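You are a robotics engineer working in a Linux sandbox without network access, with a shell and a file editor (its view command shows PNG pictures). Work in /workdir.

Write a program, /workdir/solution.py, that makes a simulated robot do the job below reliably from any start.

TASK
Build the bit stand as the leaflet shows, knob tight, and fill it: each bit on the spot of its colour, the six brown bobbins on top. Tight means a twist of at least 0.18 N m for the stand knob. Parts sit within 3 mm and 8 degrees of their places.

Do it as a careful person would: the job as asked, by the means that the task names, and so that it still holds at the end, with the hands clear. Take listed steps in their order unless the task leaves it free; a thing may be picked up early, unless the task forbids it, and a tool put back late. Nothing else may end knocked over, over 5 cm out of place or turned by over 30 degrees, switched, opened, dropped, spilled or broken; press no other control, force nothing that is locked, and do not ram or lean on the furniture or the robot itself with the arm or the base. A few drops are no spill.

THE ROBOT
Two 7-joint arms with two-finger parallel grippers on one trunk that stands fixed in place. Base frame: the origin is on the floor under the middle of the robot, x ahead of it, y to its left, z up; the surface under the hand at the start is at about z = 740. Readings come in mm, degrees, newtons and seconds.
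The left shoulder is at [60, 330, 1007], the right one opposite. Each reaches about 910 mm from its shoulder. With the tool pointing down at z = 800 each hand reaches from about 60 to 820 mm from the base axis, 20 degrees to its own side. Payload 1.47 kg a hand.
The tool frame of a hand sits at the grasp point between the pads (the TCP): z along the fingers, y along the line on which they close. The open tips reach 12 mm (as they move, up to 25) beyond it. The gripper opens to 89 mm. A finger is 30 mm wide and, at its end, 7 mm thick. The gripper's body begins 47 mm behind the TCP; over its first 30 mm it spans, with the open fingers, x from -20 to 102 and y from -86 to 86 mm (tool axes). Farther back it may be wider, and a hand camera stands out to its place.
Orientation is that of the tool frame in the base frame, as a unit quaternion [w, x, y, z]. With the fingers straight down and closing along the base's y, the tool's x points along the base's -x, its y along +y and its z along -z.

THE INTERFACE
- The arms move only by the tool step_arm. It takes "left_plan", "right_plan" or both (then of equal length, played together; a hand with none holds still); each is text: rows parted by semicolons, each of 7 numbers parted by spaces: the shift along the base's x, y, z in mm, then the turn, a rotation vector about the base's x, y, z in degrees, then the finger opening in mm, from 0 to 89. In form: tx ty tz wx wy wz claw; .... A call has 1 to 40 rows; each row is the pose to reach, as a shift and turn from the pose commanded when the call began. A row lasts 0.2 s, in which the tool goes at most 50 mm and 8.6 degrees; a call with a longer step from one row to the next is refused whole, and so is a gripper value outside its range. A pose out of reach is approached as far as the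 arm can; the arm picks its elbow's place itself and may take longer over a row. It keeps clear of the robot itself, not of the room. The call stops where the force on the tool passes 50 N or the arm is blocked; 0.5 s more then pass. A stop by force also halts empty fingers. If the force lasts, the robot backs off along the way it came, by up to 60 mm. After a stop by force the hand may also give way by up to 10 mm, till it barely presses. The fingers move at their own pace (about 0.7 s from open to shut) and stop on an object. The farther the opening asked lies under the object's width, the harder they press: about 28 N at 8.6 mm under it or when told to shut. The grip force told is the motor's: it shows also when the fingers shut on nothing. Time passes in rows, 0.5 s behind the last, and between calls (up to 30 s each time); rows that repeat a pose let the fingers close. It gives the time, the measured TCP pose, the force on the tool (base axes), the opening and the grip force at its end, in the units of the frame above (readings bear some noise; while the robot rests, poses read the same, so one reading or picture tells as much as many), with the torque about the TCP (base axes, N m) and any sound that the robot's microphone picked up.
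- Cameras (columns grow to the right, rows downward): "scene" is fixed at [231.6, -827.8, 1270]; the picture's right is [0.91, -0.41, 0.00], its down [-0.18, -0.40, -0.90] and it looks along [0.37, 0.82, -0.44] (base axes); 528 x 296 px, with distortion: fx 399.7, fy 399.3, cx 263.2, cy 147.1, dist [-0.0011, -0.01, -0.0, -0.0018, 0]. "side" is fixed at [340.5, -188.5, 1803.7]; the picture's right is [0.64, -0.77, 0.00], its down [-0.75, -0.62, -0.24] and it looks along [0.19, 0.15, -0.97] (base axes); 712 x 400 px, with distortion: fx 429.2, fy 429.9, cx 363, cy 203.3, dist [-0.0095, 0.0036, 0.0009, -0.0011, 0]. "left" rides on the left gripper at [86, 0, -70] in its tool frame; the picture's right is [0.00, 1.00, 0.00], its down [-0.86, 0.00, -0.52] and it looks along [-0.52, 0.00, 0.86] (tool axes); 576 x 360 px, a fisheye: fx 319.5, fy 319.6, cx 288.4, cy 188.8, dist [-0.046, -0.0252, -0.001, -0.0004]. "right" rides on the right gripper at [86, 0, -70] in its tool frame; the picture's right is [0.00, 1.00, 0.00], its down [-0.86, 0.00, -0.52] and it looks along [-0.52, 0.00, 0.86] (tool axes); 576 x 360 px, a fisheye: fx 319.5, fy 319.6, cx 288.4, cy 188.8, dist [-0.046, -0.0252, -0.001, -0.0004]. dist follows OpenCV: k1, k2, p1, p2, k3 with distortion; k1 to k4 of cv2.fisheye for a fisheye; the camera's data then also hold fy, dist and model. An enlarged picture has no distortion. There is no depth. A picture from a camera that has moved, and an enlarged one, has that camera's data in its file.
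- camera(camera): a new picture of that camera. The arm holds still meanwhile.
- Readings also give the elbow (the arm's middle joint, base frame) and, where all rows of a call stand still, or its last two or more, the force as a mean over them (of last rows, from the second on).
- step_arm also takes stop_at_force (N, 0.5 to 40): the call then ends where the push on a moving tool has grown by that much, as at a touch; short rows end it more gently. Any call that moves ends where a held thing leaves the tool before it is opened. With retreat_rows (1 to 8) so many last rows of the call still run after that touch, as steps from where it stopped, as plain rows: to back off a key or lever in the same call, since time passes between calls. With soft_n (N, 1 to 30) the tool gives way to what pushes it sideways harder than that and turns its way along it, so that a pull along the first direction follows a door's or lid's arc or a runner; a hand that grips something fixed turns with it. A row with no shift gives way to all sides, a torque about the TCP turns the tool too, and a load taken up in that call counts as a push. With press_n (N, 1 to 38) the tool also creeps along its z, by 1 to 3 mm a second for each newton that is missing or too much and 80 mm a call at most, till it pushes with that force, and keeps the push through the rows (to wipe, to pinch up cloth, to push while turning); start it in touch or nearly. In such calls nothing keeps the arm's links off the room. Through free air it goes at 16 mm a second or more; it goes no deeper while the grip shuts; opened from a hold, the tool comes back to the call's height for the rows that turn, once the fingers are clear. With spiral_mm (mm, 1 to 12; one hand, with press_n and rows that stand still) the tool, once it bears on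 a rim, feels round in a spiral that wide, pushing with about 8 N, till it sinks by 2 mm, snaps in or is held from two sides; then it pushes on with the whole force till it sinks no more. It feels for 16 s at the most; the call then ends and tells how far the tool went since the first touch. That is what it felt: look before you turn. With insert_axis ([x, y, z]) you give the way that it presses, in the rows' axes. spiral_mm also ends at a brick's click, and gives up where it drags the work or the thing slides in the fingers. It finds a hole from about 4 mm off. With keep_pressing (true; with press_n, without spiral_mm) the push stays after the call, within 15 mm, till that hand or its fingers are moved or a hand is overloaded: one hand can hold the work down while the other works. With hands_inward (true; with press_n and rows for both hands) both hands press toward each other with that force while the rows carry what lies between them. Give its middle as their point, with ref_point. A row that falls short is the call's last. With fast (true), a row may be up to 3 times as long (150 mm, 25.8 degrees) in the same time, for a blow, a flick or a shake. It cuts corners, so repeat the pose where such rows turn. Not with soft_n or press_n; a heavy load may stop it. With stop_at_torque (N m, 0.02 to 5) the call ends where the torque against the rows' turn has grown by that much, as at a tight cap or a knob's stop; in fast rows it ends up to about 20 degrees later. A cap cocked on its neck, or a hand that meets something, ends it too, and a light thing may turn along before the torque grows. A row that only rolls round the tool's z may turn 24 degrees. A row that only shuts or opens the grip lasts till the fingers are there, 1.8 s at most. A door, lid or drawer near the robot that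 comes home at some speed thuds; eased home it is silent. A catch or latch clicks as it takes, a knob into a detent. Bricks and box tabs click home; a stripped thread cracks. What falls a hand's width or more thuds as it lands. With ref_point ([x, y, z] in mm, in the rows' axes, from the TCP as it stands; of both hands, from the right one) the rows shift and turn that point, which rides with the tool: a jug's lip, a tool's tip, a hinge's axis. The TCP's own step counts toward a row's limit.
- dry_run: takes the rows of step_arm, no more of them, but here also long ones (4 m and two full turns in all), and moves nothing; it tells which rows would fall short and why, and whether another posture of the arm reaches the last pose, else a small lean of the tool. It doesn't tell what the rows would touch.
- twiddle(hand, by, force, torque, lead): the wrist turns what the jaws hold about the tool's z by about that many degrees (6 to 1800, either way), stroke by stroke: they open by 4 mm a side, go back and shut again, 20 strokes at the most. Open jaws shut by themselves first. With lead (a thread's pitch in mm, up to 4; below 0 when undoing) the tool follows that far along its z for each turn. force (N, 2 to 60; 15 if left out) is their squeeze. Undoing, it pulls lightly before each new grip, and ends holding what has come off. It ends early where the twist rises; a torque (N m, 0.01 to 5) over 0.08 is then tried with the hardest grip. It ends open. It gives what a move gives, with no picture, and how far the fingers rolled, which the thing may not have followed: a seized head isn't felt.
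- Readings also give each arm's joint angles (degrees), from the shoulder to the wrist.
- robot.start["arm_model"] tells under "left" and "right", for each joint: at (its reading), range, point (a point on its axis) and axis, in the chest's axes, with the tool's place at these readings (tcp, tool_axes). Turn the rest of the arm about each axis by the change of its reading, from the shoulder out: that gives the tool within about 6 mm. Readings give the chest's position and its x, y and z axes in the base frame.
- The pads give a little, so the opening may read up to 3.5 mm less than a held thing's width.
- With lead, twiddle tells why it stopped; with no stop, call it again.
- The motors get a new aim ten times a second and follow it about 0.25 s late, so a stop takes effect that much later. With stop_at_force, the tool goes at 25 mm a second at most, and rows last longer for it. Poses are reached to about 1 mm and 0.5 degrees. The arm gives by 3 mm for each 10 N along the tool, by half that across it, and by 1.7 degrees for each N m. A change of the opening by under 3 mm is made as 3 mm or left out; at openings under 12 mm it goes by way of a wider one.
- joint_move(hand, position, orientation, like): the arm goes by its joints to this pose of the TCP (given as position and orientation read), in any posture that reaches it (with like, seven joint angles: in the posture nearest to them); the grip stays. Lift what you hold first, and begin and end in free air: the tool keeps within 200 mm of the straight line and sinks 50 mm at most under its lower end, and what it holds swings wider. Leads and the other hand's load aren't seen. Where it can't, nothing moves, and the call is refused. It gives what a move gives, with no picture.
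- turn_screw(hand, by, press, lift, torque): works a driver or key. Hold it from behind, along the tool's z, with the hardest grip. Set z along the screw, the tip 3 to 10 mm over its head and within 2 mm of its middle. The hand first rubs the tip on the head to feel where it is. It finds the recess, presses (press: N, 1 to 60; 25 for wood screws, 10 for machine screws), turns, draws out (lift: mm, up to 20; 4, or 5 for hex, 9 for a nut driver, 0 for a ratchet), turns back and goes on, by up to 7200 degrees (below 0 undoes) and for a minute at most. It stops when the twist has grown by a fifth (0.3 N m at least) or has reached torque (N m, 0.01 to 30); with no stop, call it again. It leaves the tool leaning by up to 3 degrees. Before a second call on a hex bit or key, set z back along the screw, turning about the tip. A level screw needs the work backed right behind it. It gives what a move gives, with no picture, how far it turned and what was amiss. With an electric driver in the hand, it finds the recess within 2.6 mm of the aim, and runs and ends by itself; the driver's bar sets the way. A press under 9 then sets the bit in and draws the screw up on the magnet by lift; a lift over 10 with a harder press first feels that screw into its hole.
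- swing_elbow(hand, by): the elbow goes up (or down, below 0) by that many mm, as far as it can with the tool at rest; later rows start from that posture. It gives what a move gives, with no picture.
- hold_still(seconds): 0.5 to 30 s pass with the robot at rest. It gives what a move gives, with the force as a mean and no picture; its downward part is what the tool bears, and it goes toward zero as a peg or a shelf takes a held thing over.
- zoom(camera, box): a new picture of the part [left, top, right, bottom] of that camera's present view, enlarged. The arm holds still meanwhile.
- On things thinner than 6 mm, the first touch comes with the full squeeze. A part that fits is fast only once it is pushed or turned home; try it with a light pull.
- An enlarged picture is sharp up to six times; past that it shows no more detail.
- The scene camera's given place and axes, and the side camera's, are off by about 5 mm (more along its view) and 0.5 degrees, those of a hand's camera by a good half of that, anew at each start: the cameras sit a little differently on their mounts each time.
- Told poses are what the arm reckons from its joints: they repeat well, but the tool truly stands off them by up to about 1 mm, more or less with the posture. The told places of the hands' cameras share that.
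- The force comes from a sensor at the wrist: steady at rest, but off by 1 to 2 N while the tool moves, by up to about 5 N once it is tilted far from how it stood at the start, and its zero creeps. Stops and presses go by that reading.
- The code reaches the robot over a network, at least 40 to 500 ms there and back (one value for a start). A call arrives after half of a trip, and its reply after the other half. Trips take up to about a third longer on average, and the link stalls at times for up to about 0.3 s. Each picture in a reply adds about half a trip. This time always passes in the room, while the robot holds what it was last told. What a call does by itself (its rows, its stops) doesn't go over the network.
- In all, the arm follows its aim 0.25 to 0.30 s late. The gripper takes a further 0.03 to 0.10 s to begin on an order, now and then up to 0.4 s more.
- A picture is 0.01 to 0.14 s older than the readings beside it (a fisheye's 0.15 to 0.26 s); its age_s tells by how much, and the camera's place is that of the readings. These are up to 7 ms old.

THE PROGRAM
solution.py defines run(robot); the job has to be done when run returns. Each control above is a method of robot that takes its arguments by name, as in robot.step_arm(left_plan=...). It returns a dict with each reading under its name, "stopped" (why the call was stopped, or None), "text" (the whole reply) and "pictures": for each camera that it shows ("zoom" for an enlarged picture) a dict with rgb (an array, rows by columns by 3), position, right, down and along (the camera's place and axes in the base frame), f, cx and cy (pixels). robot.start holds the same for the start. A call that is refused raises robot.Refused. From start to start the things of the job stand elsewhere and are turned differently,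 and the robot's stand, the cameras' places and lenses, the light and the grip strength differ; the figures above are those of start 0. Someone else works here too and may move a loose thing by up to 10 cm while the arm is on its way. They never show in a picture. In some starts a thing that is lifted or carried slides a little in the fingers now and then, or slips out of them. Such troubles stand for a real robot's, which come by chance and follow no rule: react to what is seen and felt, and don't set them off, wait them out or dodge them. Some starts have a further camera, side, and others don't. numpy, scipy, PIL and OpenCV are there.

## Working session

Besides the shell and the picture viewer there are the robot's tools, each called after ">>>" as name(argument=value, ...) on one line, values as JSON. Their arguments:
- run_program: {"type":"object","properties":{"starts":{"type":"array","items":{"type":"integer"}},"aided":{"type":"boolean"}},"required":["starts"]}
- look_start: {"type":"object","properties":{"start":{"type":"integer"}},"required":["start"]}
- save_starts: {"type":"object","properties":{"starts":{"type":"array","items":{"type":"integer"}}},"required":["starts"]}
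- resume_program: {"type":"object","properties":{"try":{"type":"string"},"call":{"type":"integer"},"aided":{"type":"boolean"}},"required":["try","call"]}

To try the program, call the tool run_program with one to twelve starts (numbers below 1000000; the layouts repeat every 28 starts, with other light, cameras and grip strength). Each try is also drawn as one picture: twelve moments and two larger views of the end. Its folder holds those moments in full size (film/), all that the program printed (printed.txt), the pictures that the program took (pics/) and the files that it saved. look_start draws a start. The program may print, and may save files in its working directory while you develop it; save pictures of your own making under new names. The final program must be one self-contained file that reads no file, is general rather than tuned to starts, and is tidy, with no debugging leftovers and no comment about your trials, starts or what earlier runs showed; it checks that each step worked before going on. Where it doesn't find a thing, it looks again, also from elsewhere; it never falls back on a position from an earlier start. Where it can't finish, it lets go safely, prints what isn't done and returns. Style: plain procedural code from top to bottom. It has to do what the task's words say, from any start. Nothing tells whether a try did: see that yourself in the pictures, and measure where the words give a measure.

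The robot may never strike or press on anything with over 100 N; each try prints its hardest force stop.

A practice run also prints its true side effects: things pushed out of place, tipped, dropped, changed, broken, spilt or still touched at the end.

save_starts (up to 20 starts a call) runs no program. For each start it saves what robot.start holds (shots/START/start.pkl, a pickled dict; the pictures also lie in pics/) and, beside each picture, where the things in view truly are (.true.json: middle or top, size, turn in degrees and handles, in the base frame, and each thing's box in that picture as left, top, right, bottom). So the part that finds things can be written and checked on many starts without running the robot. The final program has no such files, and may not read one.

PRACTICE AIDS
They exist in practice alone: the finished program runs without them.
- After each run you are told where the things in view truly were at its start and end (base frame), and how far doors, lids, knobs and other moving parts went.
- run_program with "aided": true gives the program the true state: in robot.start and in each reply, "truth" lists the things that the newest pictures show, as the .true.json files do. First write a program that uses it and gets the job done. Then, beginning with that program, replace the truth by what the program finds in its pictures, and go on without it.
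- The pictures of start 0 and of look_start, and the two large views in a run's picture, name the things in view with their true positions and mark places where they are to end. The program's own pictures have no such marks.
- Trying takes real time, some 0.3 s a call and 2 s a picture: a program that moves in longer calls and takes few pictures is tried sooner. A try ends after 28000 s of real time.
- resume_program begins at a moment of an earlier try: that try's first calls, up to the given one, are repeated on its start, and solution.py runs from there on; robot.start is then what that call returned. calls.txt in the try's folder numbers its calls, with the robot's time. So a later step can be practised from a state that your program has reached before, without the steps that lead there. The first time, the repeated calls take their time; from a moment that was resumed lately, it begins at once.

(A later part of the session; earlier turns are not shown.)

```bash
cd /workdir; cat src/e_scene.py
```

```text
# ---------------------------------------------------------------- finding the mat, the racks, the leaflet and the base

CELL = 1.5  # of the map of the table
MAP = grid(310 + CELL * np.arange(400), -600 + CELL * np.arange(800), [0])[:, :, 0]
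OVERHEAD = Record(eye=1e4 * UP, axes=np.diag([1.0, -1, -1]), f=1e4, centre=np.array([500, 500]), clear=np.ones((1000, 1000)))


def chroma(colour):
    return colour[..., [0, 2]] - colour[..., [1]]


def tint(view, colour):
    return chroma(colour) - rig.wood[view.hand]


def colours_at(views, points):
    """The tints seen at these points, from all views that show them."""
    return np.vstack([tint(view, sample(view.image, project(view, points[None])))[0, inside(view, project(view, points))]
                      for view in views])


def edge_field(image, blur):
    """Per pixel, the direction across the edge there as a complex number of twice its angle, of size 0 to 1."""
    slope = (cv2.Sobel(image, -1, 1, 0) + 1j * cv2.Sobel(image, -1, 0, 1)) / 8
    field = np.sum(slope ** 2, -1) / (np.sum(np.abs(slope) ** 2, -1) + 0.025 ** 2)
    return cv2.GaussianBlur(np.dstack([field.real, field.imag]).astype(np.float32), (0, 0), blur)


def table_map(views, z, measure):
    """The mean over the views of a measure of their pictures, laid flat on the map at this height."""
    total, count = 0, 1e-6
    for view in views:
        pixels = project(view, MAP + z * UP)
        shown = inside(view, pixels, 8)[..., None]
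        total, count = total + shown * measure(view, sample(cv2.blur(view.image, (3, 3)), pixels)), count + shown
    return total / count


def match_flat(views, shape, z, angles, allowed=True):
    """The place and turn at which the shape, seen from above at this height, lies best on edges."""
    field = np.fft.fft2(table_map(views, z, lambda view, image: edge_field(image, 1.2)) @ [1, 1j])
    points, normals = outline(OVERHEAD, shape, np.zeros(3), np.eye(3))
    across = normals @ [1j, -1]
    best = (-1, None, None)
    for angle in angles:
        cells = np.rint(points @ spin(angle).T / CELL).astype(int)
        pattern = np.zeros(field.shape, np.complex64)
        np.add.at(pattern, (cells[:, 0], cells[:, 1]), (across * np.exp(-1j * np.radians(angle))) ** 2 / len(points))
        score = np.fft.ifft2(field * np.fft.fft2(pattern).conj()).real * allowed
        if score.max() > best[0]:
            best = (score.max(), MAP[np.unravel_index(score.argmax(), score.shape)] + z * UP, spin(angle))
    return best[1:]


def showing(views, points):
    return [view for view in views if inside(view, project(view, np.atleast_2d(points))).any()]


def showing_whole(views, point, radius):
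    return [view for view in views if inside(view, project(view, point + ring(radius, 0, count=12))).all()]


def find_base(views, z, leeway):
    """Finds the base by its rim and spots, with its top near this height; their colours tell how it is turned."""
    p, R = match_flat(views, BASE_SHAPE[:10] + [(ring(BASE_RADIUS, -1, count=90), 0)], z, range(0, 36, 2))
    views = showing(views, p + BASE_SOCKETS)
    p, R, _ = fit(views, BASE_SHAPE, p, R, freedom((2, 2, leeway), (0, 0, 1.5)))
    seen = {i: colours_at(views, p + R @ foot + ring(11, 0)) for i, foot in enumerate(BASE_SOCKETS) if views}
    seen = {i: np.median(tints, 0) for i, tints in seen.items() if len(tints) > 8}
    if len(seen) < 6:
        raise Setback("the base is not in sight")
    R = R @ spin(36 * np.argmin([sum(length(seen[i] - TINTS[SPOTS[i - k]]) for i in seen) for k in range(10)]))
    screens = [body for job in world.jobs if job.done for body in bodies(out_of(p, R, job))]
    p, R, score = fit(views, BASE_SHAPE, p, R, freedom((0.5, 0.5, 0), (0, 0, 0.5)), screens, scales=(1, 0.3))
    if score < 0.35:
        raise Setback("the base is not in sight")
    world.base = Record(p=p, R=R)


def find_slab(views, size, posts, z, angles):
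    shape = [(slab(size, 0), 0)]
    p, R = match_flat(views, shape, z, angles)
    p, R, _ = fit(views, shape + sockets_shape(posts), p, R, freedom((1.5, 1.5, 0), (0, 0, angles[1] - angles[0])))
    return Record(p=p, R=R, size=size, posts=posts)


def find_leaflet(views):
    """The leaflet's foot is where the table beyond the mat turns paper white."""
    paper = table_map(views, world.table, lambda view, image: 1.0 * (tint(view, image) @ [-1, 1] > 0.17)[..., None])[..., 0] > 0.5
    beyond = (MAP - world.mat.p) @ world.mat.R[:, 0] > MAT_SIZE[0] / 2 + 4
    patch = cv2.morphologyEx((paper & beyond).astype(np.uint8), cv2.MORPH_OPEN, np.ones((3, 5)))
    columns = np.flatnonzero(patch.sum(0) > 4)
    foot = MAP[patch.argmax(0)[columns], columns]
    world.leaflet = None
    if len(foot) > 100:
        foot = foot[np.abs(foot[:, 0] - np.median(foot[:, 0])) < 15]
        windows = np.abs(foot[:, 1] - MAP[0, :, 1:2]) < LEAFLET_SIZE[1] / 2
        middle = MAP[0, windows.sum(1) == windows.sum(1).max(), 1].mean()
        along = np.median(foot[len(foot) // 2:] - foot[:(len(foot) + 1) // 2], 0)
        p, R = np.array([np.median(foot[:, 0]), middle, world.table]), spin(azimuth(along) - 90) @ turn([0, LEAFLET_LEAN - 90, 0])
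        p, R, _ = fit(views, [(slab(LEAFLET_SIZE, 0) + [LEAFLET_SIZE[0] / 2, 0, 0], 0)], p, R, freedom((2, 6, 0), (0, 0, 0.5)))
        world.leaflet = Record(p=p, R=R)


def find_furnishings(views):
    mat_top = world.base.p[2] - BASE_THICKNESS
    world.table = mat_top - MAT_THICKNESS
    world.mat = find_slab(views, MAT_SIZE, np.empty((0, 3)), mat_top, np.arange(-10, 10.1, 0.5))
    near = azimuth(world.mat.R[:, 0]) + np.arange(-12, 12.1, 1.5)
    world.racks = [find_slab(views, size, posts, mat_top + RACK_THICKNESS, near) for size, posts in RACKS]
    find_leaflet(views)


def ground(points):
    """The height of the table, mat, rack or base under each point."""
    height = np.full(np.shape(points)[:-1], world.table)
    for top in [world.mat] + world.racks:
        height = np.where((np.abs((points - top.p) @ top.R[:, :2]) < np.array(top.size) / 2).all(-1), top.p[2], height)
    return np.where(length(flat(points - world.base.p)) < BASE_RADIUS, world.base.p[2], height)


def behind_leaflet(points):
    if world.leaflet is None:
        return np.zeros(np.shape(points)[:-1], bool)
    local = (flat(points) - flat(world.leaflet.p)) @ world.leaflet.R
    return (local[..., 0] > 5) & (np.abs(local[..., 1]) < LEAFLET_SIZE[1] / 2 + 40)


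# ---------------------------------------------------------------- finding the loose parts

AXES = np.vstack([UP * np.cos(np.radians(tilt)) + ring(np.sin(np.radians(tilt)), 0, count=count) for tilt, count in
                  ((0, 1), (15, 12), (35, 24), (55, 45), (76, 72), (90, 72), (110, 72), (130, 45), (155, 18), (180, 1))])


def depth_below(kind, axis):
    """How far the part reaches below its waist when its axis points this way."""
    z, radius = np.vstack(PROFILES[kind]).T
    slope = np.asarray(axis)[..., 2:]
    return np.max(radius * np.sqrt(np.maximum(1 - slope ** 2, 0)) - z * slope, -1)


def girth(kind):
    return 2 * PROFILES[kind][-1][:, 1].max()


def along_ray(view, pixel, z):
    ray = np.append((pixel - view.centre) / view.f, 1) @ view.axes
    return view.eye + np.multiply.outer((z - view.eye[2]) / ray[2], ray)


def bodies(part):
    return [placed(part, points) for points, _ in SHAPES[part.kind]]


def likeness(view, kind, colours):
    """How well (0 to 1) colours of this view suit a kind of part."""
    spread = 0.15 if kind in SEATS else 0.08 + 0.1 * length(np.subtract(TINTS[kind], TINTS["grey"]))
    darkest, lightest = SHADES.get(kind, (-1.2, 0.7))
    light = colours.mean(-1) - view.level
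    return np.exp(-0.5 * (length(tint(view, colours) - TINTS[kind]) / spread) ** 4) * (light > darkest) * (light < lightest)


def sheen(middle, one_side, other_side):
    """How much (0 to 1) the middle looks like a steel shank between its sides."""
    brighter = np.maximum(middle[..., 2] - np.maximum(one_side[..., 2], other_side[..., 2]), 0)
    unlike = np.sqrt(np.maximum(np.sum((middle - one_side) * (middle - other_side), -1), 0))
    return np.maximum(brighter / (brighter + 0.08), 0.6 * unlike / (unlike + 0.15))


def peaks(values, size, least):
    rows, columns = np.nonzero((values == cv2.dilate(values, np.ones((size, size)))) & (values > least))
    return np.c_[columns, rows]


def patch_hints(likes):
    """Patches of a part's colour."""
    for kind, like in likes.items():
        core = 8 if kind in SEATS else 3
        like = cv2.morphologyEx(like, cv2.MORPH_CLOSE, np.ones((1, 1) if kind == "grey" else (8, 8)))
        patch = cv2.GaussianBlur(like, (0, 0), core) - cv2.GaussianBlur(like, (0, 0), 3 * core + 3)
        yield from ((kind, pixel) for pixel in peaks(patch, 11, 0.4))


def disc_hints(image, likes):
    """Grey discs: the grey bit on its head shows nothing else."""
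    spokes = grid(np.arange(-13, 14), np.arange(-13, 14)) @ [1j, 1]
    rim = (np.abs(np.abs(spokes) - girth("grey") / 2) < 0.8) * np.exp(2j * np.angle(spokes))
    rim, disc, field = rim / np.abs(rim).sum(), np.abs(spokes) < 9, edge_field(image, 0.7)
    roundness = cv2.filter2D(field[..., 0], -1, rim.real) + cv2.filter2D(field[..., 1], -1, rim.imag)
    grey = cv2.filter2D(likes["grey"], -1, disc / disc.sum()) > 0.85
    yield from (("grey", pixel) for pixel in peaks(roundness * grey, 11, 0.35))


def shank_hints(image, likes):
    """Heads at the ends of bright thin lines."""
    ways, lines = heading(np.arange(0, 180, 6))[:, :2], []
    for x, y in ways:
        shifts = [np.array([[1, 0, k * y], [0, 1, -k * x]]) for k in (-3, 3)]
        sides = [cv2.warpAffine(image, shift, image.shape[1::-1], borderMode=cv2.BORDER_REPLICATE) for shift in shifts]
        stroke = cv2.line(np.zeros((27, 27), np.float32), *((round(13 + k * x), round(13 + k * y)) for k in (-12, 12)), 1)
        lines.append(cv2.filter2D(sheen(image, *sides), -1, stroke / stroke.sum()))
    lines = np.array(lines)
    for column, row in peaks(lines.max(0), 13, 0.45):
        for side in (-1, 1):
            path = [column, row] + side * np.outer(np.arange(17, 25), ways[lines[:, row, column].argmax()])
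            yield from ((kind, path.mean(0)) for kind in HEADS if sample(likes[kind], path[None]).mean() > 0.5)


def hints(view):
    """Kinds and pixels of possible parts, from the picture scaled to a pixel per mm."""
    scale = length(along_ray(view, view.centre, world.table + 15) - view.eye) / view.f
    image = cv2.resize(view.image, None, fx=scale, fy=scale, interpolation=cv2.INTER_AREA)
    likes = {kind: likeness(view, kind, image).astype(np.float32) for kind in TINTS}
    found = [*patch_hints(likes), *disc_hints(image, likes), *shank_hints(image, likes)]
    return [(kind, (pixel + 0.5) / scale - 0.5) for kind, pixel in found]


def shank_sheen(view, kind, waists, axes):
    """For rows of poses of a bit, the mean sheen along its shank; a neutral 0.3 where that is out of sight."""
    heights = np.r_[-8, -4, np.linspace(3, HEADS[kind][0][0] - 2, 10)] - WAIST[kind]
    line = waists[:, None] + heights[:, None] * axes[:, None]
    across = np.cross(axes, unit(view.eye - waists))
    pixels = [project(view, line + k * unit(across)[:, None]) for k in (0, -3, 3)]
    facing = np.sum(axes * unit(view.eye - waists), 1, keepdims=True)
    bare = (heights[-1] + 2 - heights) * length(across)[:, None] > facing * girth(kind) / 2
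    marks = np.where(bare & inside(view, pixels[0]), sheen(*(sample(view.image, row) for row in pixels)), 0.3)
    return marks[:, 2:].mean(1) * (1 - 0.7 * marks[:, :2].min(1) ** 2)


def credit(view, kind, waists, axes):
    """For rows of poses, how well (0 to 1) the view bears them out: the part's colour just inside its rim, another outside."""
    z, radius = np.vstack(PROFILES[kind][kind in HEADS:]).T
    sight = frame(waists - view.eye)
    around = (sight @ ring(1, 0, count=16).T).transpose(0, 2, 1)
    slope = np.sum(around * axes[:, None], -1, keepdims=True)
    k = np.argmax(z * slope + radius * np.sqrt(np.maximum(1 - slope ** 2, 0)), -1)[..., None]
    rim = z[k] * axes[:, None] + radius[k] * unit(around - slope * axes[:, None])
    rim, around = (np.hstack([v, (v + np.roll(v, 1, 1)) / 2]) for v in (rim, around))
    pixels = [project(view, waists[:, None] + rim + step * around) for step in (-1.6, 1.6)]
    inner, outer = (sample(view.image, row) for row in pixels)
    contrast = length(inner - outer)
    marks = (0.15 + 0.85 * likeness(view, kind, inner)) * contrast / (contrast + 0.15)
    marks *= 1 - 0.5 * likeness(view, kind, outer) * (kind != "grey")
    head = np.where(inside(view, pixels[1]), marks, 0.25).mean(1)
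    return np.sqrt(head * (0.15 + 0.85 * shank_sheen(view, kind, waists, axes))) if kind in HEADS else head


def floors_at(view, pixel):
    """The heights on which a part at this pixel could rest."""
    tier_top = world.base.p[2] + SEATS["tier"] + TIER_SOCKETS[0, 2]
    off_axis = length(flat(along_ray(view, pixel, tier_top + 7) - world.base.p)) if job_of("tier").done else np.inf
    return [ground(along_ray(view, pixel, world.table + 20))] * int(off_axis > 38) + [tier_top] * int(off_axis < 65)


def best_poses(views, kind, pixel, floor):
    """The likeliest way in which a part could rest near this pixel of the first view (of a knob: either way round)."""
    slant = np.abs(AXES[:, 2])
    odds = np.where((slant < (0.22 if kind in SEATS else 0.4)) | (slant == 1), 1, 0.8)
    waists, axes = along_ray(views[0], pixel, floor + depth_below(kind, AXES)) + 4 * flat(AXES) * (kind == "knob"), AXES
    for final in (False, True):
        score = np.mean([credit(view, kind, waists, axes) for view in views], 0) * odds
        if not final:
            chosen = np.r_[np.argsort(-score)[:10], 0, -1]
            shifts = np.vstack([0 * UP, ring(0.09 * girth(kind), 0, count=8), ring(0.2 * girth(kind), 0, count=14)])
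            waists = (waists[chosen, None] + shifts).reshape(-1, 3)
            axes, odds = (np.repeat(v[chosen], len(shifts), 0) for v in (axes, odds))
    best = [np.argmax(score * (side * axes @ axes[score.argmax()] > 0)) for side in ((1, -1) if kind == "knob" else (1,))]
    return [Record(kind=kind, p=waists[i], R=frame(axes[i]), score=score[i]) for i in best]


def across_sight(view, part, shift, tilt, depth=0):
    """A part's freedom to shift across the line of sight, to tilt, and to shift along that line."""
    return np.vstack([freedom((shift, shift, depth), axes=frame(part.p - view.eye)),
                      freedom(turns=(tilt, tilt, tilt * (part.kind == "tier")), axes=part.R)])


def refit(views, part, ways, screens=(), shape=None):
    """The part's pose from these views, near the given one."""
    facing = unit(np.mean([view.eye for view in views], 0) - part.p) @ part.R[:, 2]
    faces = [(height, radius) for side, height, radius in FACES.get(part.kind, []) if side * facing > 0.4]
    rings = [(ring(radius, height - WAIST[part.kind]), 4 + i) for i, (height, radius) in enumerate(faces)]
    p, R, score = fit(views, (shape or SHAPES[part.kind]) + rings, part.p, part.R, ways, screens)
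    return Record(kind=part.kind, p=p, R=R, score=score)


def same_place(one, another):
    """Whether two guesses claim the same head or the same shank."""
    middles = [placed(part, PROFILES[part.kind][0][:, 0].mean() * UP) for part in (one, another)]
    reach = 0.35 * (girth(one.kind) + girth(another.kind))
    return length(flat(one.p - another.p)) < reach or (
        length(flat(middles[0] - middles[1])) < 14 and abs(np.cross(one.R[:, 2], another.R[:, 2])[2]) < 0.15
        and abs(np.cross(one.R[:, 2], middles[0] - middles[1])[2]) < 3 and one.R[:, 2] @ another.R[:, 2] < 0)


def find_tier(views):
    """The tier is found by the rim of its disc, anywhere off the base."""
    z = world.table + 18
    p, _ = match_flat(views, [(ring(45, 0, count=90), 0)], z, [0], length(flat(MAP - world.base.p)) > 110)
    views = showing(views, p)
    views = [view for view in views if view.hand == views[0].hand]
    if not views:
        return []
    guesses = [Record(kind="tier", p=p + (WAIST["tier"] - 11) * UP, R=spin(angle)) for angle in range(0, 60, 12)]
    tier = max((refit(views, guess, across_sight(views[0], guess, 4, 5, 3)) for guess in guesses), key=lambda guess: guess.score)
    tier = refit(views, tier, across_sight(views[0], tier, 3, 4, 2))
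    return [changed(tier, score=tier.score + 0.15)]


def mean_credit(views, part):
    return np.mean([credit(view, part.kind, part.p[None], part.R[None, :, 2]) for view in views])


def wholeness(views, part):
    """How well (0 to 1) the part's outline lies on edges all the way round."""
    traces = [(view, *outline(view, SHAPES[part.kind], part.p, part.R)) for view in views]
    clarity = np.concatenate([edge_profiles(*trace, 1).max(1) for trace in traces if len(trace[1])] or [[0]])
    return np.exp(np.log(clarity + 0.05).mean())


def certainty(views, part):
    """How sure (0 to 1) a fitted guess is. A grey head has the mat's colour, so it takes an unbroken outline to tell one."""
    looks = mean_credit(views, part)
    return min(wholeness(views, part), looks + 0.12) + 0.03 if part.kind == "grey" else np.sqrt(part.score * looks)


def explained(view, kind, pixel):
    """Whether this pixel shows a part of this kind that is fitted already."""
    return any(covers(hull(view, bodies(part)[-1]), pixel[None])[0] for part in fitted() if part.kind == kind)


def detect(views, kinds):
    """The parts of these kinds that the views show, the surest first."""
    guesses = []
    for view in views:
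        for kind, pixel in hints(view):
            if kind not in kinds or not inside(view, pixel, 8) or explained(view, kind, pixel):
                continue
            for floor in floors_at(view, pixel):
                point = along_ray(view, pixel, floor + 7)
                if not behind_leaflet(point):
                    seeing = [view] + [v for v in showing_whole(views, point, 18) if v is not view and v.hand == view.hand]
                    guesses += [(guess, seeing) for guess in best_poses(seeing, kind, pixel, floor)]
    parts = find_tier(views) if "tier" in kinds and views else []
    for guess, seeing in sorted(guesses, key=lambda entry: -entry[0].score):
        if guess.score > 0.3 and not any(same_place(part, guess) and part.score > 0.65 and part.kind in HEADS for part in parts):
            part = refit(seeing, guess, across_sight(seeing[0], guess, 1.5, 6, 4 * (len(seeing) > 1)))
            parts.append(changed(part, score=certainty(seeing, part)))
    parts.sort(key=lambda part: -part.score)
    return [part for i, part in enumerate(parts) if part.score > 0.45 and not any(same_place(part, surer) for surer in parts[:i])]
```

```bash
cd /workdir; cat src/f_survey.py
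```

```text
# ---------------------------------------------------------------- looking around

SURVEY = [(x, y) for xs, y in (((510, 730), -350), ((730, 510), -120), ((510, 730), 110), ((730, 510), 340)) for x in xs]
OUTSKIRTS = [(400, -500), (620, -540), (380, -260), (380, -40), (380, 200), (400, 440), (620, 520)]


def peer(hand, target, span, aside=0.0, back=0.0):
    """A picture of the target from above, or from as near to that as the arm gets."""
    outward = unit(flat(target - shoulder(hand)))
    eye = at_height(target, 1085) + aside * np.cross(UP, outward) - back * outward
    choices = sorted(grid([0, 50, -50, 100, -100, 160, 230], [0, 60, -60, 120, -120]).reshape(-1, 2), key=length)
    p, R = map(np.array, zip(*[camera_pose(eye - retreat * outward, target, spin(roll) @ outward) for retreat, roll in choices]))
    p[:, 2] = np.maximum(p[:, 2], CRUISE)
    for i in np.flatnonzero(postures(hand, p, R)[1] > 12)[:1]:
        travel(hand, p[i], R[i])
        return look(hand, target, span)
    raise Setback("a place is out of sight")


def hand_for_view(point):
    """The hand that holds something; else the one on the side of this point, opened wide."""
    if rig.grip:
        return rig.grip.hand
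    return open_wide("left" if point[1] > -10 else "right")


def open_wide(hand):
    if rig.claw[hand] < 80:
        rise(hand)
        set_claw(hand, 89)
    return hand


def overview(places, shift=(0, 0)):
    views = []
    for place in places:
        target = at_height(np.r_[np.add(place, shift), 0], TABLE + 10)
        try:
            views.append(peer(hand_for_view(target), target, 285))
        except Setback as setback:
            print("skipping a view:", setback)
    return views


def stereo(target, span):
    hand = hand_for_view(target)
    return [peer(hand, target, span, aside + world.chance.normal(0, 25 * world.doubt), 25) for aside in (-70, 70)]


def calibrate_on_fingers(hand):
    """Finds how the camera sits from its pictures of the fingers; gives (view, points on the fingers, their pixels)."""
    peer(hand, np.array([520, 0.7 * shoulder(hand)[1], TABLE]), 100)
    marks = []
    for width in (24, 60):
        set_claw(hand, width)
        view = look(hand, placed(Record(p=pose(hand)[0], R=pose(hand)[1]), 8 * UP), width + 45)
        view.clear[:] = 1
        shape, p, R = finger_shape(opening(hand)), view.tcp, view.tool
        if not marks:
            p, R, _ = fit([view], shape, p, R, freedom((4, 4, 4), axes=R))
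        p, R, score = fit([view], shape, p, R, freedom((1, 1, 1), (0.4, 0.4, 0.4), R))
        if score < 0.25:
            raise Setback(f"the {hand} camera does not show its fingers")
        points = grid([-15, 15], [-width / 2, width / 2], [-10, 22]).reshape(-1, 3)
        marks.append((view, view.tcp + points @ view.tool.T, project(view, p + points @ R.T)))
        if len(marks) == 1:
            rig.offset[hand] = np.r_[(view.eye - p) @ R - CAMERA_AT, turn_between(CAMERA_AXES, R.T @ view.axes.T)]
    return marks


def calibrate_on_base(hand, finger_marks):
    """Refines how the camera sits with pictures of the base at three rolls of the wrist, and learns the wood's colour."""
    base, marks = world.base, []
    R = frame(0.4 * unit(flat(base.p - shoulder(hand))) - UP, UP)
    open_wide(hand)
    for roll in (0, 110, -110):
        travel(hand, base.p - 225 * R[:, 2], R @ spin(roll))
        view = look(hand, base.p, 180)
        seen, turned, score = fit([view], BASE_SHAPE, base.p, base.R, freedom((2.5, 2.5, 2.5), (0.3, 0.3, 0.7)))
        if score < 0.4:
            raise Setback("the base is not where it was")
        marks.append((view, project(view, seen + BASE_SOCKETS @ turned.T)))

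    def misses(x):
        sockets = base.p + x[6:9] + BASE_SOCKETS @ (base.R @ spin(x[9])).T
        on_base = [project(mounted(view, x[:6]), sockets) - pixels for view, pixels in marks]
        on_fingers = [0.5 * (project(mounted(view, x[:6]), points) - pixels) for view, points, pixels in finger_marks]
        return np.vstack(on_base + on_fingers).ravel()
    solution = least_squares(misses, np.r_[rig.offset[hand], np.zeros(4)])
    if np.sqrt(np.mean(solution.fun ** 2)) > 1.5:
        raise Setback(f"the {hand} camera's pictures do not agree")
    rig.offset[hand] = solution.x[:6]
    rig.wood[hand] = rig.wood[hand] + np.median(colours_at([mounted(view) for view, _ in marks], base.p + ring(35, 0)), 0)
    return base.p[2] + solution.x[8]


def get_bearings():
    """Calibrates both hand cameras and maps the table."""
    finger_marks = {hand: calibrate_on_fingers(hand) for hand in HANDS}
    views = overview(SURVEY, world.chance.normal(0, 40 * world.doubt, 2))
    find_base(views, TABLE + MAT_THICKNESS + BASE_THICKNESS, 3)
    top = np.mean([calibrate_on_base(hand, finger_marks[hand]) for hand in reversed(HANDS)])
    views = [mounted(view) for view in views]
    find_base(views, top, 0.3)
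    find_furnishings(views)
    take_stock(views)


def job_of(kind):
    return next(job for job in world.jobs if job.kind == kind)


def seat_of(job):
    """The job's part as it is to sit on the stand, with its pose in the frame of the robot."""
    return out_of(world.base.p, world.base.R, job)


def fitted():
    return [seat_of(job) for job in world.jobs if job.done]


def turn_tier(R):
    """Notes how the tier is turned on the base; the bobbins' seats turn with it."""
    change = spin(wrap(azimuth(R[:, 0]) - azimuth(seat_of(job_of("tier")).R[:, 0]), 60))
    for job in world.jobs:
        if job.kind in ("tier", "brown"):
            job.p, job.R = change @ job.p, change @ job.R


def find_stand():
    """Finds the base anew around its last place, or else anywhere on the table; gives the views that show it."""
    top = world.base.p[2]
    try:
        views = stereo(world.base.p, 320)
        find_base(views, top, 0)
    except Setback:
        views = overview(SURVEY, world.chance.normal(0, 30, 2))
        find_base(views, top, 0)
    if job_of("tier").done:
        above_it = [body for part in fitted() if part.step > job_of("tier").step for body in bodies(part)]
        tier = refit(views, seat_of(job_of("tier")), freedom((0.5, 0.5, 0.5), (0, 0, 10)), above_it)
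        if tier.score > 0.45:
            turn_tier(tier.R)
    world.stand_known = True
    return views


def take_stock(views):
    """Notes the loose parts that these views show; trusts a guess less at a place where it has failed before."""
    wanted, spots = {job.kind for job in world.jobs if not job.done}, placed(world.base, BASE_SOCKETS + 5 * UP)
    seen = [part for part in detect(views, wanted) if length(part.p - spots).min() > 9
            and not any(same_place(part, done) for done in fitted() if done.kind == part.kind)]
    for part in seen:
        z, radius = np.vstack(PROFILES[part.kind]).T
        core = placed(part, np.outer(z, UP))
        gap = np.min(core[:, 2] - radius * length(flat(part.R[:, 2])) - ground(core))
        part.p = part.p - UP * gap * (-7 < gap < 2.5)
        part.trust = part.score - 0.04 * sum(kind == part.kind and length(flat(part.p - p)) < 10 for kind, p in world.misses)
    unseen = [part for part in world.parts
              if not showing_whole(views, part.p, 25) and not any(same_place(part, new) for new in seen)]
    world.parts = sorted(seen + unseen, key=lambda part: -part.trust)
    return sorted(seen, key=lambda part: -part.trust)


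def loose_parts():
    """The surest guesses, as many of each kind as are neither fitted nor held."""
    left = [job.kind for job in world.jobs if not job.done]
    counts = {kind: left.count(kind) - bool(rig.grip and rig.grip.kind == kind) for kind in left}
    return [part for kind, count in counts.items() for part in [part for part in world.parts if part.kind == kind][:count]]


def forget(part):
    world.parts = [known for known in world.parts if known is not part]


def locate(kind):
    """Finds a loose part of this kind and measures its pose; searches ever wider if it is not where it was."""
    searches, tries = [(SURVEY, 40), (OUTSKIRTS, 20)], 0
    while True:
        least = (0.54 if len(searches) == 2 else 0.51) - 0.03 * world.doubt
        guess = next((part for part in loose_parts() if part.kind == kind and (part.trust > least or len(searches) < 2)), None)
        if guess and tries < 4 and (world.last_seen is None or length(flat(guess.p - world.last_seen)) < 50):
            world.last_seen, tries = None, tries + 1
            for part in take_stock(stereo(guess.p - 10 * flat(guess.R[:, 2]), 150)):
                if part.kind == kind and part.score > least and length(flat(part.p - guess.p)) < 40:
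                    world.parts.sort(key=lambda known: known is not part)
                    return part
            forget(guess)
            world.misses.append((kind, guess.p))
            if guess.trust > 0.58:
                world.last_seen = guess.p
        elif world.last_seen is not None:
            around, world.last_seen = world.last_seen, None
            take_stock(stereo(at_height(around, world.table), 290))
        elif searches:
            (places, scatter), tries = searches.pop(0), 0
            take_stock(overview(places, world.chance.normal(0, scatter, 2)))
        else:
            raise Setback(f"no loose {kind} part is in sight")
```

```bash
cd /workdir; cat src/g_plan.py
```

```text
# ---------------------------------------------------------------- what the hand must keep clear of

FINGER_BOXES = np.array([  # from and to along the tool's x, y (outward from the pad) and z
    [-16, 16, 0, 7, -15.5, 25], [-8, 8, 7, 14, -15.5, 17], [-15, 15, 2, 18, -47, -15],
    [-8, 8, 2, 31, -47, -18], [-9, 9, 2, 52, -60, -34]])
BODY_BOXES = np.array([
    [-26, 26, 0, 54, -80, -45], [-41, 41, 0, 58, -290, -78], [-56, -30, 0, 16, -120, -77],
    [73, 118, 0, 18, -106, -58], [38, 93, 0, 18, -125, -85]])
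FINGER_GAP = 2.5  # on each side of a part while the hand is open
STAND_OFF = 130.0  # from which the hand comes in to hold the base
SIGHTING = 42.0  # height of a bit's tip over its socket when that is first sighted


def skin(profile, centre=(0, 0), spacing=4.0):
    """Points all over the flank of a turned body."""
    heights, radii = np.transpose(profile)
    levels = np.linspace(heights[0], heights[-1], int(np.ptp(heights) / spacing) + 2)
    radii = np.interp(levels, heights, radii)
    return np.vstack([ring(radius, z, centre, int(2 * np.pi * radius / spacing) + 2) for z, radius in zip(levels, radii)])


def posts_skin(feet):
    return np.vstack([skin([(foot[2] + 6, 4.9), (foot[2] + SOCKET_HEIGHT, 4.9)], foot, 6.5) for foot in feet])


def slab_rim(size, spacing):
    points = grid(*(np.linspace(-side / 2, side / 2, int(side / spacing)) for side in size), [0]).reshape(-1, 3)
    return points[(np.abs(points[:, :2]) >= np.array(size) / 2).any(1)]


SKINS = {kind: [skin(profile) for profile in profiles] for kind, profiles in PROFILES.items()}
SKINS["tier"][0] = np.vstack([ring(45, -46, count=50), ring(45, -35, count=70), posts_skin(TIER_SOCKETS - 46 * UP)]
                             + [ring(radius, -35, count=radius) for radius in range(15, 42, 6)])
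BASE_SKIN = np.vstack([ring(BASE_RADIUS, -1, count=140), posts_skin(BASE_SOCKETS), skin([(0, 4), (ROD_HEIGHT, 4)])])
LEAFLET_SKIN = grid(np.r_[0:40:8, 40:298:16], np.linspace(-210, 210, 43), [3]).reshape(-1, 3)


def obstacles(without=None):
    """Points on everything near the table. Beyond the mat's ends there may be clutter, except right around the part left out."""
    clutter = placed(world.mat, grid(np.arange(-260, 200, 18), np.r_[-560:-400:18, 416:580:18], [20, 42]).reshape(-1, 3))
    points = [clutter if without is None else clutter[length(flat(clutter - without.p)) > 60]]
    points += [placed(world.base, BASE_SKIN), placed(world.mat, slab_rim(MAT_SIZE, 8))]
    points += [placed(rack, np.vstack([slab_rim(rack.size, 5), posts_skin(rack.posts)])) for rack in world.racks]
    points += [snag + ring(20, 0) for snag in world.snags]
    points += [placed(part, np.vstack(SKINS[part.kind])) for part in fitted() + loose_parts() if part is not without]
    if world.leaflet:
        points.append(placed(world.leaflet, LEAFLET_SKIN))
    return np.vstack(points)


def hand_boxes(width):
    """The hand as boxes on one side of its middle, with the fingers anywhere from open to shut on this width."""
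    fingers = FINGER_BOXES + np.array([0, 0, width / 2, width / 2 + FINGER_GAP, 0, 0])
    return np.vstack([fingers, BODY_BOXES]).reshape(-1, 3, 2)


def ground_gap(p, R, width):
    """For rows of tool poses, how far the hand stays above the ground."""
    boxes = hand_boxes(width)
    tips = [(side * (12 + 4 * np.sin(a)), y, 21 + 4 * np.cos(a))
            for side in (-1, 1) for y in boxes[0, 1] for a in (0, 0.52, 1.05, 1.57)]
    points = np.vstack([tips] + [grid(*box).reshape(-1, 3) for box in boxes[1:]])
    points = np.vstack([points, points * [1, -1, 1]])
    points = p[:, None] + points @ R.transpose(0, 2, 1)
    gaps = points[..., 2] - world.base.p[2]
    low = gaps < 5
    gaps[low] = points[low, 2] - ground(points[low])
    return gaps.min(1)


def air_merit(p, R, width, points):
    """For rows of tool poses, 0 to 3 by how far the hand keeps from these points on its way down; minus infinity if too near."""
    gaps = np.full(len(p), 6.0)
    for box in hand_boxes(width):
        corners = p[:, None] + grid(box[0], [-box[1, 1], box[1, 1]], box[2]).reshape(-1, 3) @ R.transpose(0, 2, 1)
        near = points[(points > corners.min((0, 1)) - 6).all(1) & (points < corners.max((0, 1)) + [6, 6, 40]).all(1)]
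        rows = np.flatnonzero(gaps > 0)
        local = ((near - p[rows, None]) @ R[rows]).astype(np.float32)
        for lift in (0, 11, 22, 35):
            x, y, z = np.moveaxis(local - lift * R[rows, None, 2].astype(np.float32), 2, 0)
            squares = sum(np.maximum(np.abs(v - np.float32(ends.mean())) - np.float32(np.ptp(ends) / 2), 0) ** 2
                          for v, ends in zip((x, np.abs(y), z), box))
            gaps[rows] = np.minimum(gaps[rows], np.sqrt(squares.min(1, initial=36)))
    repeats = sum((length(flat(p - there)) < 40) * np.maximum(R[:, :, 2] @ tool[:, 2] - 0.8, 0) for there, tool in world.bumps)
    return np.where(gaps > 0.6, 3 * np.sqrt(gaps / 6) - 20 * repeats, -np.inf)


def reach_merit(hand, p, R):
    """For rows of tool poses, 0 to 2 by how freely the arm gets there from cruising height; minus infinity where it cannot."""
    if len(p) == 0:
        return np.zeros(0)
    joints, spare = postures(hand, np.vstack([p, above(hand, p, R)]), np.vstack([R, R]))
    spare = spare.reshape(2, -1).min(0)
    smooth = np.abs(joints[:len(p)] - joints[len(p):]).max(1) < 75
    bent = np.minimum(np.abs(joints[:len(p), 5]), 15) / 15  # a straight wrist makes small moves unsteady
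    return np.where((spare > 8) & smooth, np.minimum(spare, 25) / 25 + bent, -np.inf)


def pose_merit(hand, p, R, width, points, fall):
    """For rows of tool poses, how well the open hand fits there, if need be this much higher; and its positions then."""
    lift = np.maximum(1 - ground_gap(p, R, width), 0)
    p = p + np.outer(lift, UP)
    merit = np.where((R[:, 2, 2] < -0.35) & (lift <= fall), 0, -np.inf)
    rows = np.flatnonzero(merit == 0)
    merit[rows] = reach_merit(hand, p[rows], R[rows])
    for rows in np.array_split(np.flatnonzero(merit >= 0), np.sum(merit >= 0) // 60 + 1):
        if len(rows):
            merit[rows] += air_merit(p[rows], R[rows], width, points)
    return merit - lift / 3, p


# ---------------------------------------------------------------- choosing grips and places
# A grip is the pose of a part in the tool's frame. At a lean of 0 the tool points down the part's axis;
# at a lean above 0 the part's lower end points to the camera's side.

FITTING_LEANS = {"spacer": (25, 30, 35), "tier": (0, 10, 20), "knob": (0,)} | {colour: (20, 25, 30, 35) for colour in HEADS}
CARRYING_LEANS = np.arange(-165, 181, 15)
PAD_SPOTS = grid([-13, -11, -9, -6, 0, 6, 9, 11, 13], [0], [22, 21, 20, 18.5, 17, 14]).reshape(-1, 3)
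FITTING_SPOTS = {"spacer": PAD_SPOTS[PAD_SPOTS[:, 0] < -5],  # the rod must pass behind the hand
                 "knob": PAD_SPOTS[PAD_SPOTS[:, 0] == 0]}  # the wrist must turn about its axis
SHANK_SPOTS = PAD_SPOTS[(np.abs(PAD_SPOTS).sum(1) < 32) & (PAD_SPOTS[:, 2] < 22)]  # a thin shank slips off the pads' corners
SHANK_STATIONS = (-12, -19, -27)
ROLLS = np.r_[0:360:15, -7.5, 7.5, -22.5, 22.5, 172.5, 187.5, 157.5, 202.5]


def grip_of(kind, lean, spot=(-11, 0, 18.5), station=0.0):
    """The grip in which the pads' spot bears on the part this far above its waist."""
    R = turn([0, 180 + lean, 0])
    width = 2 * SHANK if station else girth(kind)
    return Record(kind=kind, p=spot - station * R[:, 2], R=R, lean=lean, station=station, width=width)


def tool_poses(p, R, grip):
    """The tool poses that hold the gripped part at rows of poses."""
    R = R @ grip.R.T
    return p - R @ grip.p, R


def grasps(hand, part, leans, stations=(0.0,), spots=PAD_SPOTS):
    """The ways to pick the part up, as (merit, grip, tool position, tool rotation); the best one for each lean and station."""
    ends = (1, -1) if part.kind == "spacer" else (1,)
    rolls = np.vstack([frame(end * part.R[:, 2], [1e-3, 2e-4, -1]) @ spin(ROLLS) for end in ends])
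    others, found = obstacles(without=part), []
    for station in stations:
        own = SKINS[part.kind][1 if station else 0] if station or part.kind == "tier" else np.empty((0, 3))
        points = np.vstack([others, placed(part, own)])
        grips = [grip_of(part.kind, lean, 17 * UP, station) for lean in leans]
        R, touch = np.vstack([rolls @ grip.R.T for grip in grips]), part.p + station * part.R[:, 2]
        reach = np.where((R[:, 2, 2] < -0.4) & (np.abs(R[:, 2, 1]) < 0.55), 0, -np.inf)
        reach[reach == 0] = reach_merit(hand, touch - R[reach == 0] @ (17 * UP), R[reach == 0])
        for lean in leans:
            rows = np.flatnonzero((np.repeat(leans, len(rolls)) == lean) & (reach >= 0))
            i, k = grid(rows, range(len(spots))).reshape(-1, 2).astype(int).T
            p = touch - np.einsum("nij,nj->ni", R[i], spots[k])
            overlap = np.minimum(np.array([15, 23.5]) - np.abs(spots[k][:, ::2]), 9)
            merit = reach[i] - np.sum(6 / overlap, 1) - 2 * np.abs(R[i, 2, 1]) - 1.5 * (station != 0)
            merit += world.chance.normal(0, world.doubt, len(i))
            rows = np.flatnonzero(ground_gap(p, R[i], grips[0].width) > 0.6)
            if len(rows):
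                merit = merit[rows] + air_merit(p[rows], R[i[rows]], grips[0].width, points)
                best = rows[merit.argmax()]
                if merit.max() > -np.inf:
                    found.append((merit.max(), grip_of(part.kind, lean, spots[k[best]], station), p[best], R[i[best]]))
    return found


def best_fitting(hand, job, grip, without=None):
    """The best way to hold the gripped part in its place on the stand, as (merit, tool position, tool rotation)."""
    seat = seat_of(job)
    angles = np.arange(0, 360, 5)
    p, R = tool_poses(seat.p, seat.R @ spin(angles), grip)
    points = obstacles(without)
    merit, p = pose_merit(hand, p, R, grip.width, points, 10)
    lift = ROD_HEIGHT - SEATS[job.kind] + 20 if job.kind in SEATS else SOCKET_HEIGHT + SIGHTING
    merit -= 5 * (postures(hand, p + lift * UP, R)[1] < 3)
    if job.kind == "tier":
        merit += 2 * (angles % 60 == 0)
    if job.kind in HEADS:
        mouth = mouth_of(seat)
        high = points[points[:, 2] > mouth[2] + 5] - mouth
        sight = unit(p + R @ CAMERA_AT - mouth)
        misses = np.sqrt(np.maximum(length(high) ** 2 - np.maximum(sight @ high.T, 0) ** 2, 0)).min(1, initial=8)
        merit += 3 * (misses / 8 - 1) - 6 * (misses < 4)  # the socket is to be in sight,
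        merit += 3 * np.minimum(np.abs(R[:, 1, 1]) - 0.7, 0)  # and the bit from the side as well
    return merit.max(), p[merit.argmax()], R[merit.argmax()]


def free_spots(part):
    """Some roomy spots on and before the mat, the best first, with their merits; those near the part count for more."""
    points = obstacles(without=part)
    spots = placed(world.mat, grid(np.arange(-235, 126, 30), np.arange(-270, 271, 30), [0]).reshape(-1, 3))
    room = np.array([length(flat(points - spot)).min() for spot in spots]) - (part.kind == "tier") * 30
    free = (room > 42) & (ground(spots) < world.mat.p[2] + 1)
    spots, merit = spots[free], np.minimum(room[free], 60) / 30 - length(flat(spots[free] - part.p)) / 300
    chosen = []
    for i in np.argsort(-merit):
        if len(chosen) < 8 and all(length(spots[i] - spots[k]) > 70 for k in chosen):
            chosen.append(i)
    if not chosen:
        raise Setback("there is no free place to put a part down")
    return spots[chosen], merit[chosen]


def resting_places(part, hands):
    """Free places and poses in which the part is easy to pick up anew with one of these hands, as rows of (merit, p, R)."""
    points, (spots, merit) = obstacles(without=part), free_spots(part)
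    angles = np.arange(0, 360, 20)
    attitudes = [(frame(heading(angles), UP), 30, 0)] * (part.kind != "tier")
    attitudes += [(spin(angles), FITTING_LEANS[part.kind][0], 3)] * (part.kind in SEATS)
    places = []
    for R, lean, bonus in attitudes:
        i, k = grid(range(len(spots)), range(len(R))).reshape(-1, 2).astype(int).T
        p = at_height(spots[i], (ground(spots[i]) + depth_below(part.kind, R[k, :, 2]))[:, None])
        grip = grip_of(part.kind, lean)
        tools = tool_poses(p, R[k] @ spin(180), grip)
        ease = np.max([pose_merit(hand, *tools, grip.width, points, 2)[0] for hand in hands], 0)
        if bonus:
            ease = np.repeat(ease.reshape(-1, len(R)).max(1), len(R))
        total = merit[i] + ease + bonus
        best = [n for n in np.argsort(-total)[:40] if total[n] > -np.inf]
        places += [(total[n], p[n], R[k[n]] @ spin(roll)) for n in best for roll in (0, 180)]
    if not places:
        raise Setback("there is no free place to put a part down")
    return tuple(map(np.array, zip(*places)))


def best_resting(hand, places, grip, without=None):
    """The best way to put the gripped part down, as (merit, tool position, tool rotation)."""
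    grip = changed(grip, R=frame(grip.R[:, 2], np.cross([0, 1, 0], grip.R[:, 2])))
    p, R = tool_poses(places[1], places[2], grip)
    merit, p = pose_merit(hand, p, R, grip.width, obstacles(without), 15)
    merit += places[0]
    return merit.max(), p[merit.argmax()], R[merit.argmax()]


def best_of(choices):
    """Of choices that begin with their merit, the rest of the best feasible one, or None."""
    best = max(choices, key=lambda choice: choice[0], default=[-np.inf])
    return best[1:] if best[0] > -np.inf else None


def plan_fitting(part, job):
    """The hands that can fit the part, and the best grasp that serves for that as it lies, if any."""
    hands, choices = set(), []
    for hand in HANDS:
        grips = [grip_of(part.kind, lean, (-9 * (lean > 0), 0, 17)) for lean in FITTING_LEANS[part.kind]]
        merits = {grip.lean: best_fitting(hand, job, grip, part)[0] for grip in grips}
        leans = [lean for lean, merit in merits.items() if merit > -np.inf]
        if leans:
            hands.add((max(merits.values()), hand))
            choices += [(merit + best_fitting(hand, job, grip, part)[0], hand, grip, p, R)
                        for merit, grip, p, R in grasps(hand, part, leans, spots=FITTING_SPOTS.get(part.kind, PAD_SPOTS))]
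    if not hands:
        raise Setback(f"no hand can reach the place of the {job.name}")
    return [hand for merit, hand in hands if merit > max(hands)[0] - 1.5], best_of(choices)


def carrying_grasps(part, by_shank):
    """The grasps that will do to move the part, as (merit, hand, grip, tool position, tool rotation), the best first."""
    where = (SHANK_STATIONS, SHANK_SPOTS) if by_shank else ()
    choices = [(merit, hand, *rest) for hand in HANDS for merit, *rest in grasps(hand, part, CARRYING_LEANS, *where)]
    return sorted(choices, key=lambda choice: -choice[0])


def plan_shifting(part, places):
    """The best grasp for putting the part down in one of these places, if any; by a bit's shank if its head is hemmed in."""
    rated = []
    for by_shank in range(1 + (part.kind in HEADS)):
        choices = carrying_grasps(part, by_shank)
        for merit, hand, grip, p, R in choices[:20]:
            ease = best_resting(hand, places, grip, part)[0]
            if ease > -np.inf:
                rated.append((merit + ease, hand, grip, p, R))
            if len(rated) >= 8 and part.kind in HEADS:
                break
        if rated and choices and choices[0][0] > -1:
            break
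    return best_of(rated)


def shut_hand_at(points, R):
    """For rows of tool rotations, the tool positions that put the lowest place of the shut fingers on these points."""
    tips = np.vstack([points for points, _ in finger_shape(0)]) @ R.transpose(0, 2, 1)
    lowest = tips[..., 2:] < tips[..., 2:].min(1, keepdims=True) + 0.5
    return points - np.sum(tips * lowest, 1) / lowest.sum(1)


def plan_steadying(hand):
    """The tool pose from which the shut fingers can press on the base's rim, clear of the hand that turns the knob."""
    angle, lean, roll = grid(np.arange(18, 360, 36), [45, 53, 60], [0, 90, 180, 270]).reshape(-1, 3).T
    outward = heading(angle) @ world.base.R.T
    R = frame(-outward * np.tan(np.radians(lean))[:, None] - UP, UP) @ spin(roll)
    p = shut_hand_at(world.base.p + (BASE_RADIUS - 8) * outward + 6 * UP, R)
    swept = pose(other(hand))[0] + skin([(-35, 45), (15, 50), (20, 85), (40, 85), (45, 130), (130, 130), (300, 90)], spacing=12)
    merit = pose_merit(hand, p, R, 0, np.vstack([obstacles(), swept]), 0)[0] + reach_merit(hand, p - STAND_OFF * R[:, :, 2], R)
    merit += 5 * outward @ unit([-0.3, side_of(hand), 0])
    if merit.max() == -np.inf:
        raise Setback("the base cannot be held")
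    return p[merit.argmax()], R[merit.argmax()]


def ways_out(part, others):
    """The best few pushes that take a part's head past these points to a less crowded place, as (merit, direction, distance)."""
    floor = part.p[2] - depth_below(part.kind, part.R[:, 2])
    near = others[(others[:, 2] > floor + 3) & (others[:, 2] < floor + 40)]
    steps, found = np.arange(0, 440, 6), []
    for way in heading(azimuth(world.mat.R[:, 0]) + np.arange(0, 360, 15)):
        path = part.p + np.outer(steps, way)
        gaps = length(near[:, :2] - path[:, None, :2]) - girth(part.kind) / 2
        passable = np.cumprod((gaps.min(1) > min(gaps[0].min(), 1) - 3.5) & (ground(path) <= max(floor + 3, ground(part.p))))
        crowding = 0.01 + np.sum(np.maximum(1 - gaps / 20, 0) ** 2, 1)
        relief = passable * (1 - crowding / crowding[0])
        merit = np.where(relief > 0.35, 8 * relief - steps / 50, -np.inf)
        if merit.max() > -np.inf:
            found.append((merit.max() + world.chance.normal(0, world.doubt), way, min(steps[merit.argmax()], 90)))
    return sorted(found, key=lambda push: -push[0])[:8]


def plan_shove(part):
    """A stroke of the shut fingers that frees a hemmed-in part, as (hand, start, rotation, stroke)."""
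    others, own, head = obstacles(without=part), placed(part, np.vstack(SKINS[part.kind])), placed(part, SKINS[part.kind][-1])
    low, high = head[:, 2].min() + 2.5, head[:, 2].max() - 2.5
    lean, sideways, roll, aside = grid([-15, 0, 20], [-40, -25, 0, 25, 40], [0, 90, 180, 270], [-5, 0, 5]).reshape(-1, 4).T
    choices = []
    for gain, way, distance in ways_out(part, others):
        axes = np.array([way, np.cross(UP, way)])
        R = frame(np.tan(np.radians([lean, sideways])).T @ axes - UP, way) @ spin(roll)
        behind = part.p + np.c_[((head - part.p) @ way).min() - 4 - np.where(roll % 180, 12, 18), aside] @ axes
        p, stroke = shut_hand_at(at_height(behind, low), R), (distance + 8) * way
        for hand in HANDS:
            merit, raised = pose_merit(hand, p, R, 0, np.vstack([others, own]), high - low)
            for share in np.linspace(0, 1, 2 + distance // 30)[1:]:
                rows = np.flatnonzero(merit > -np.inf)
                if len(rows):
                    on_the_way = pose_merit(hand, raised[rows] + share * stroke, R[rows], 0, others, 0.5)[0]
                    merit[rows] = np.minimum(merit[rows], on_the_way)
            merit -= 3 * (raised - p)[:, 2] / (high - low) + np.abs(aside) / 5 + (roll % 180 == 0)
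            choices.append((merit.max() + gain, hand, raised[merit.argmax()], R[merit.argmax()], stroke))
    return best_of(choices)
```

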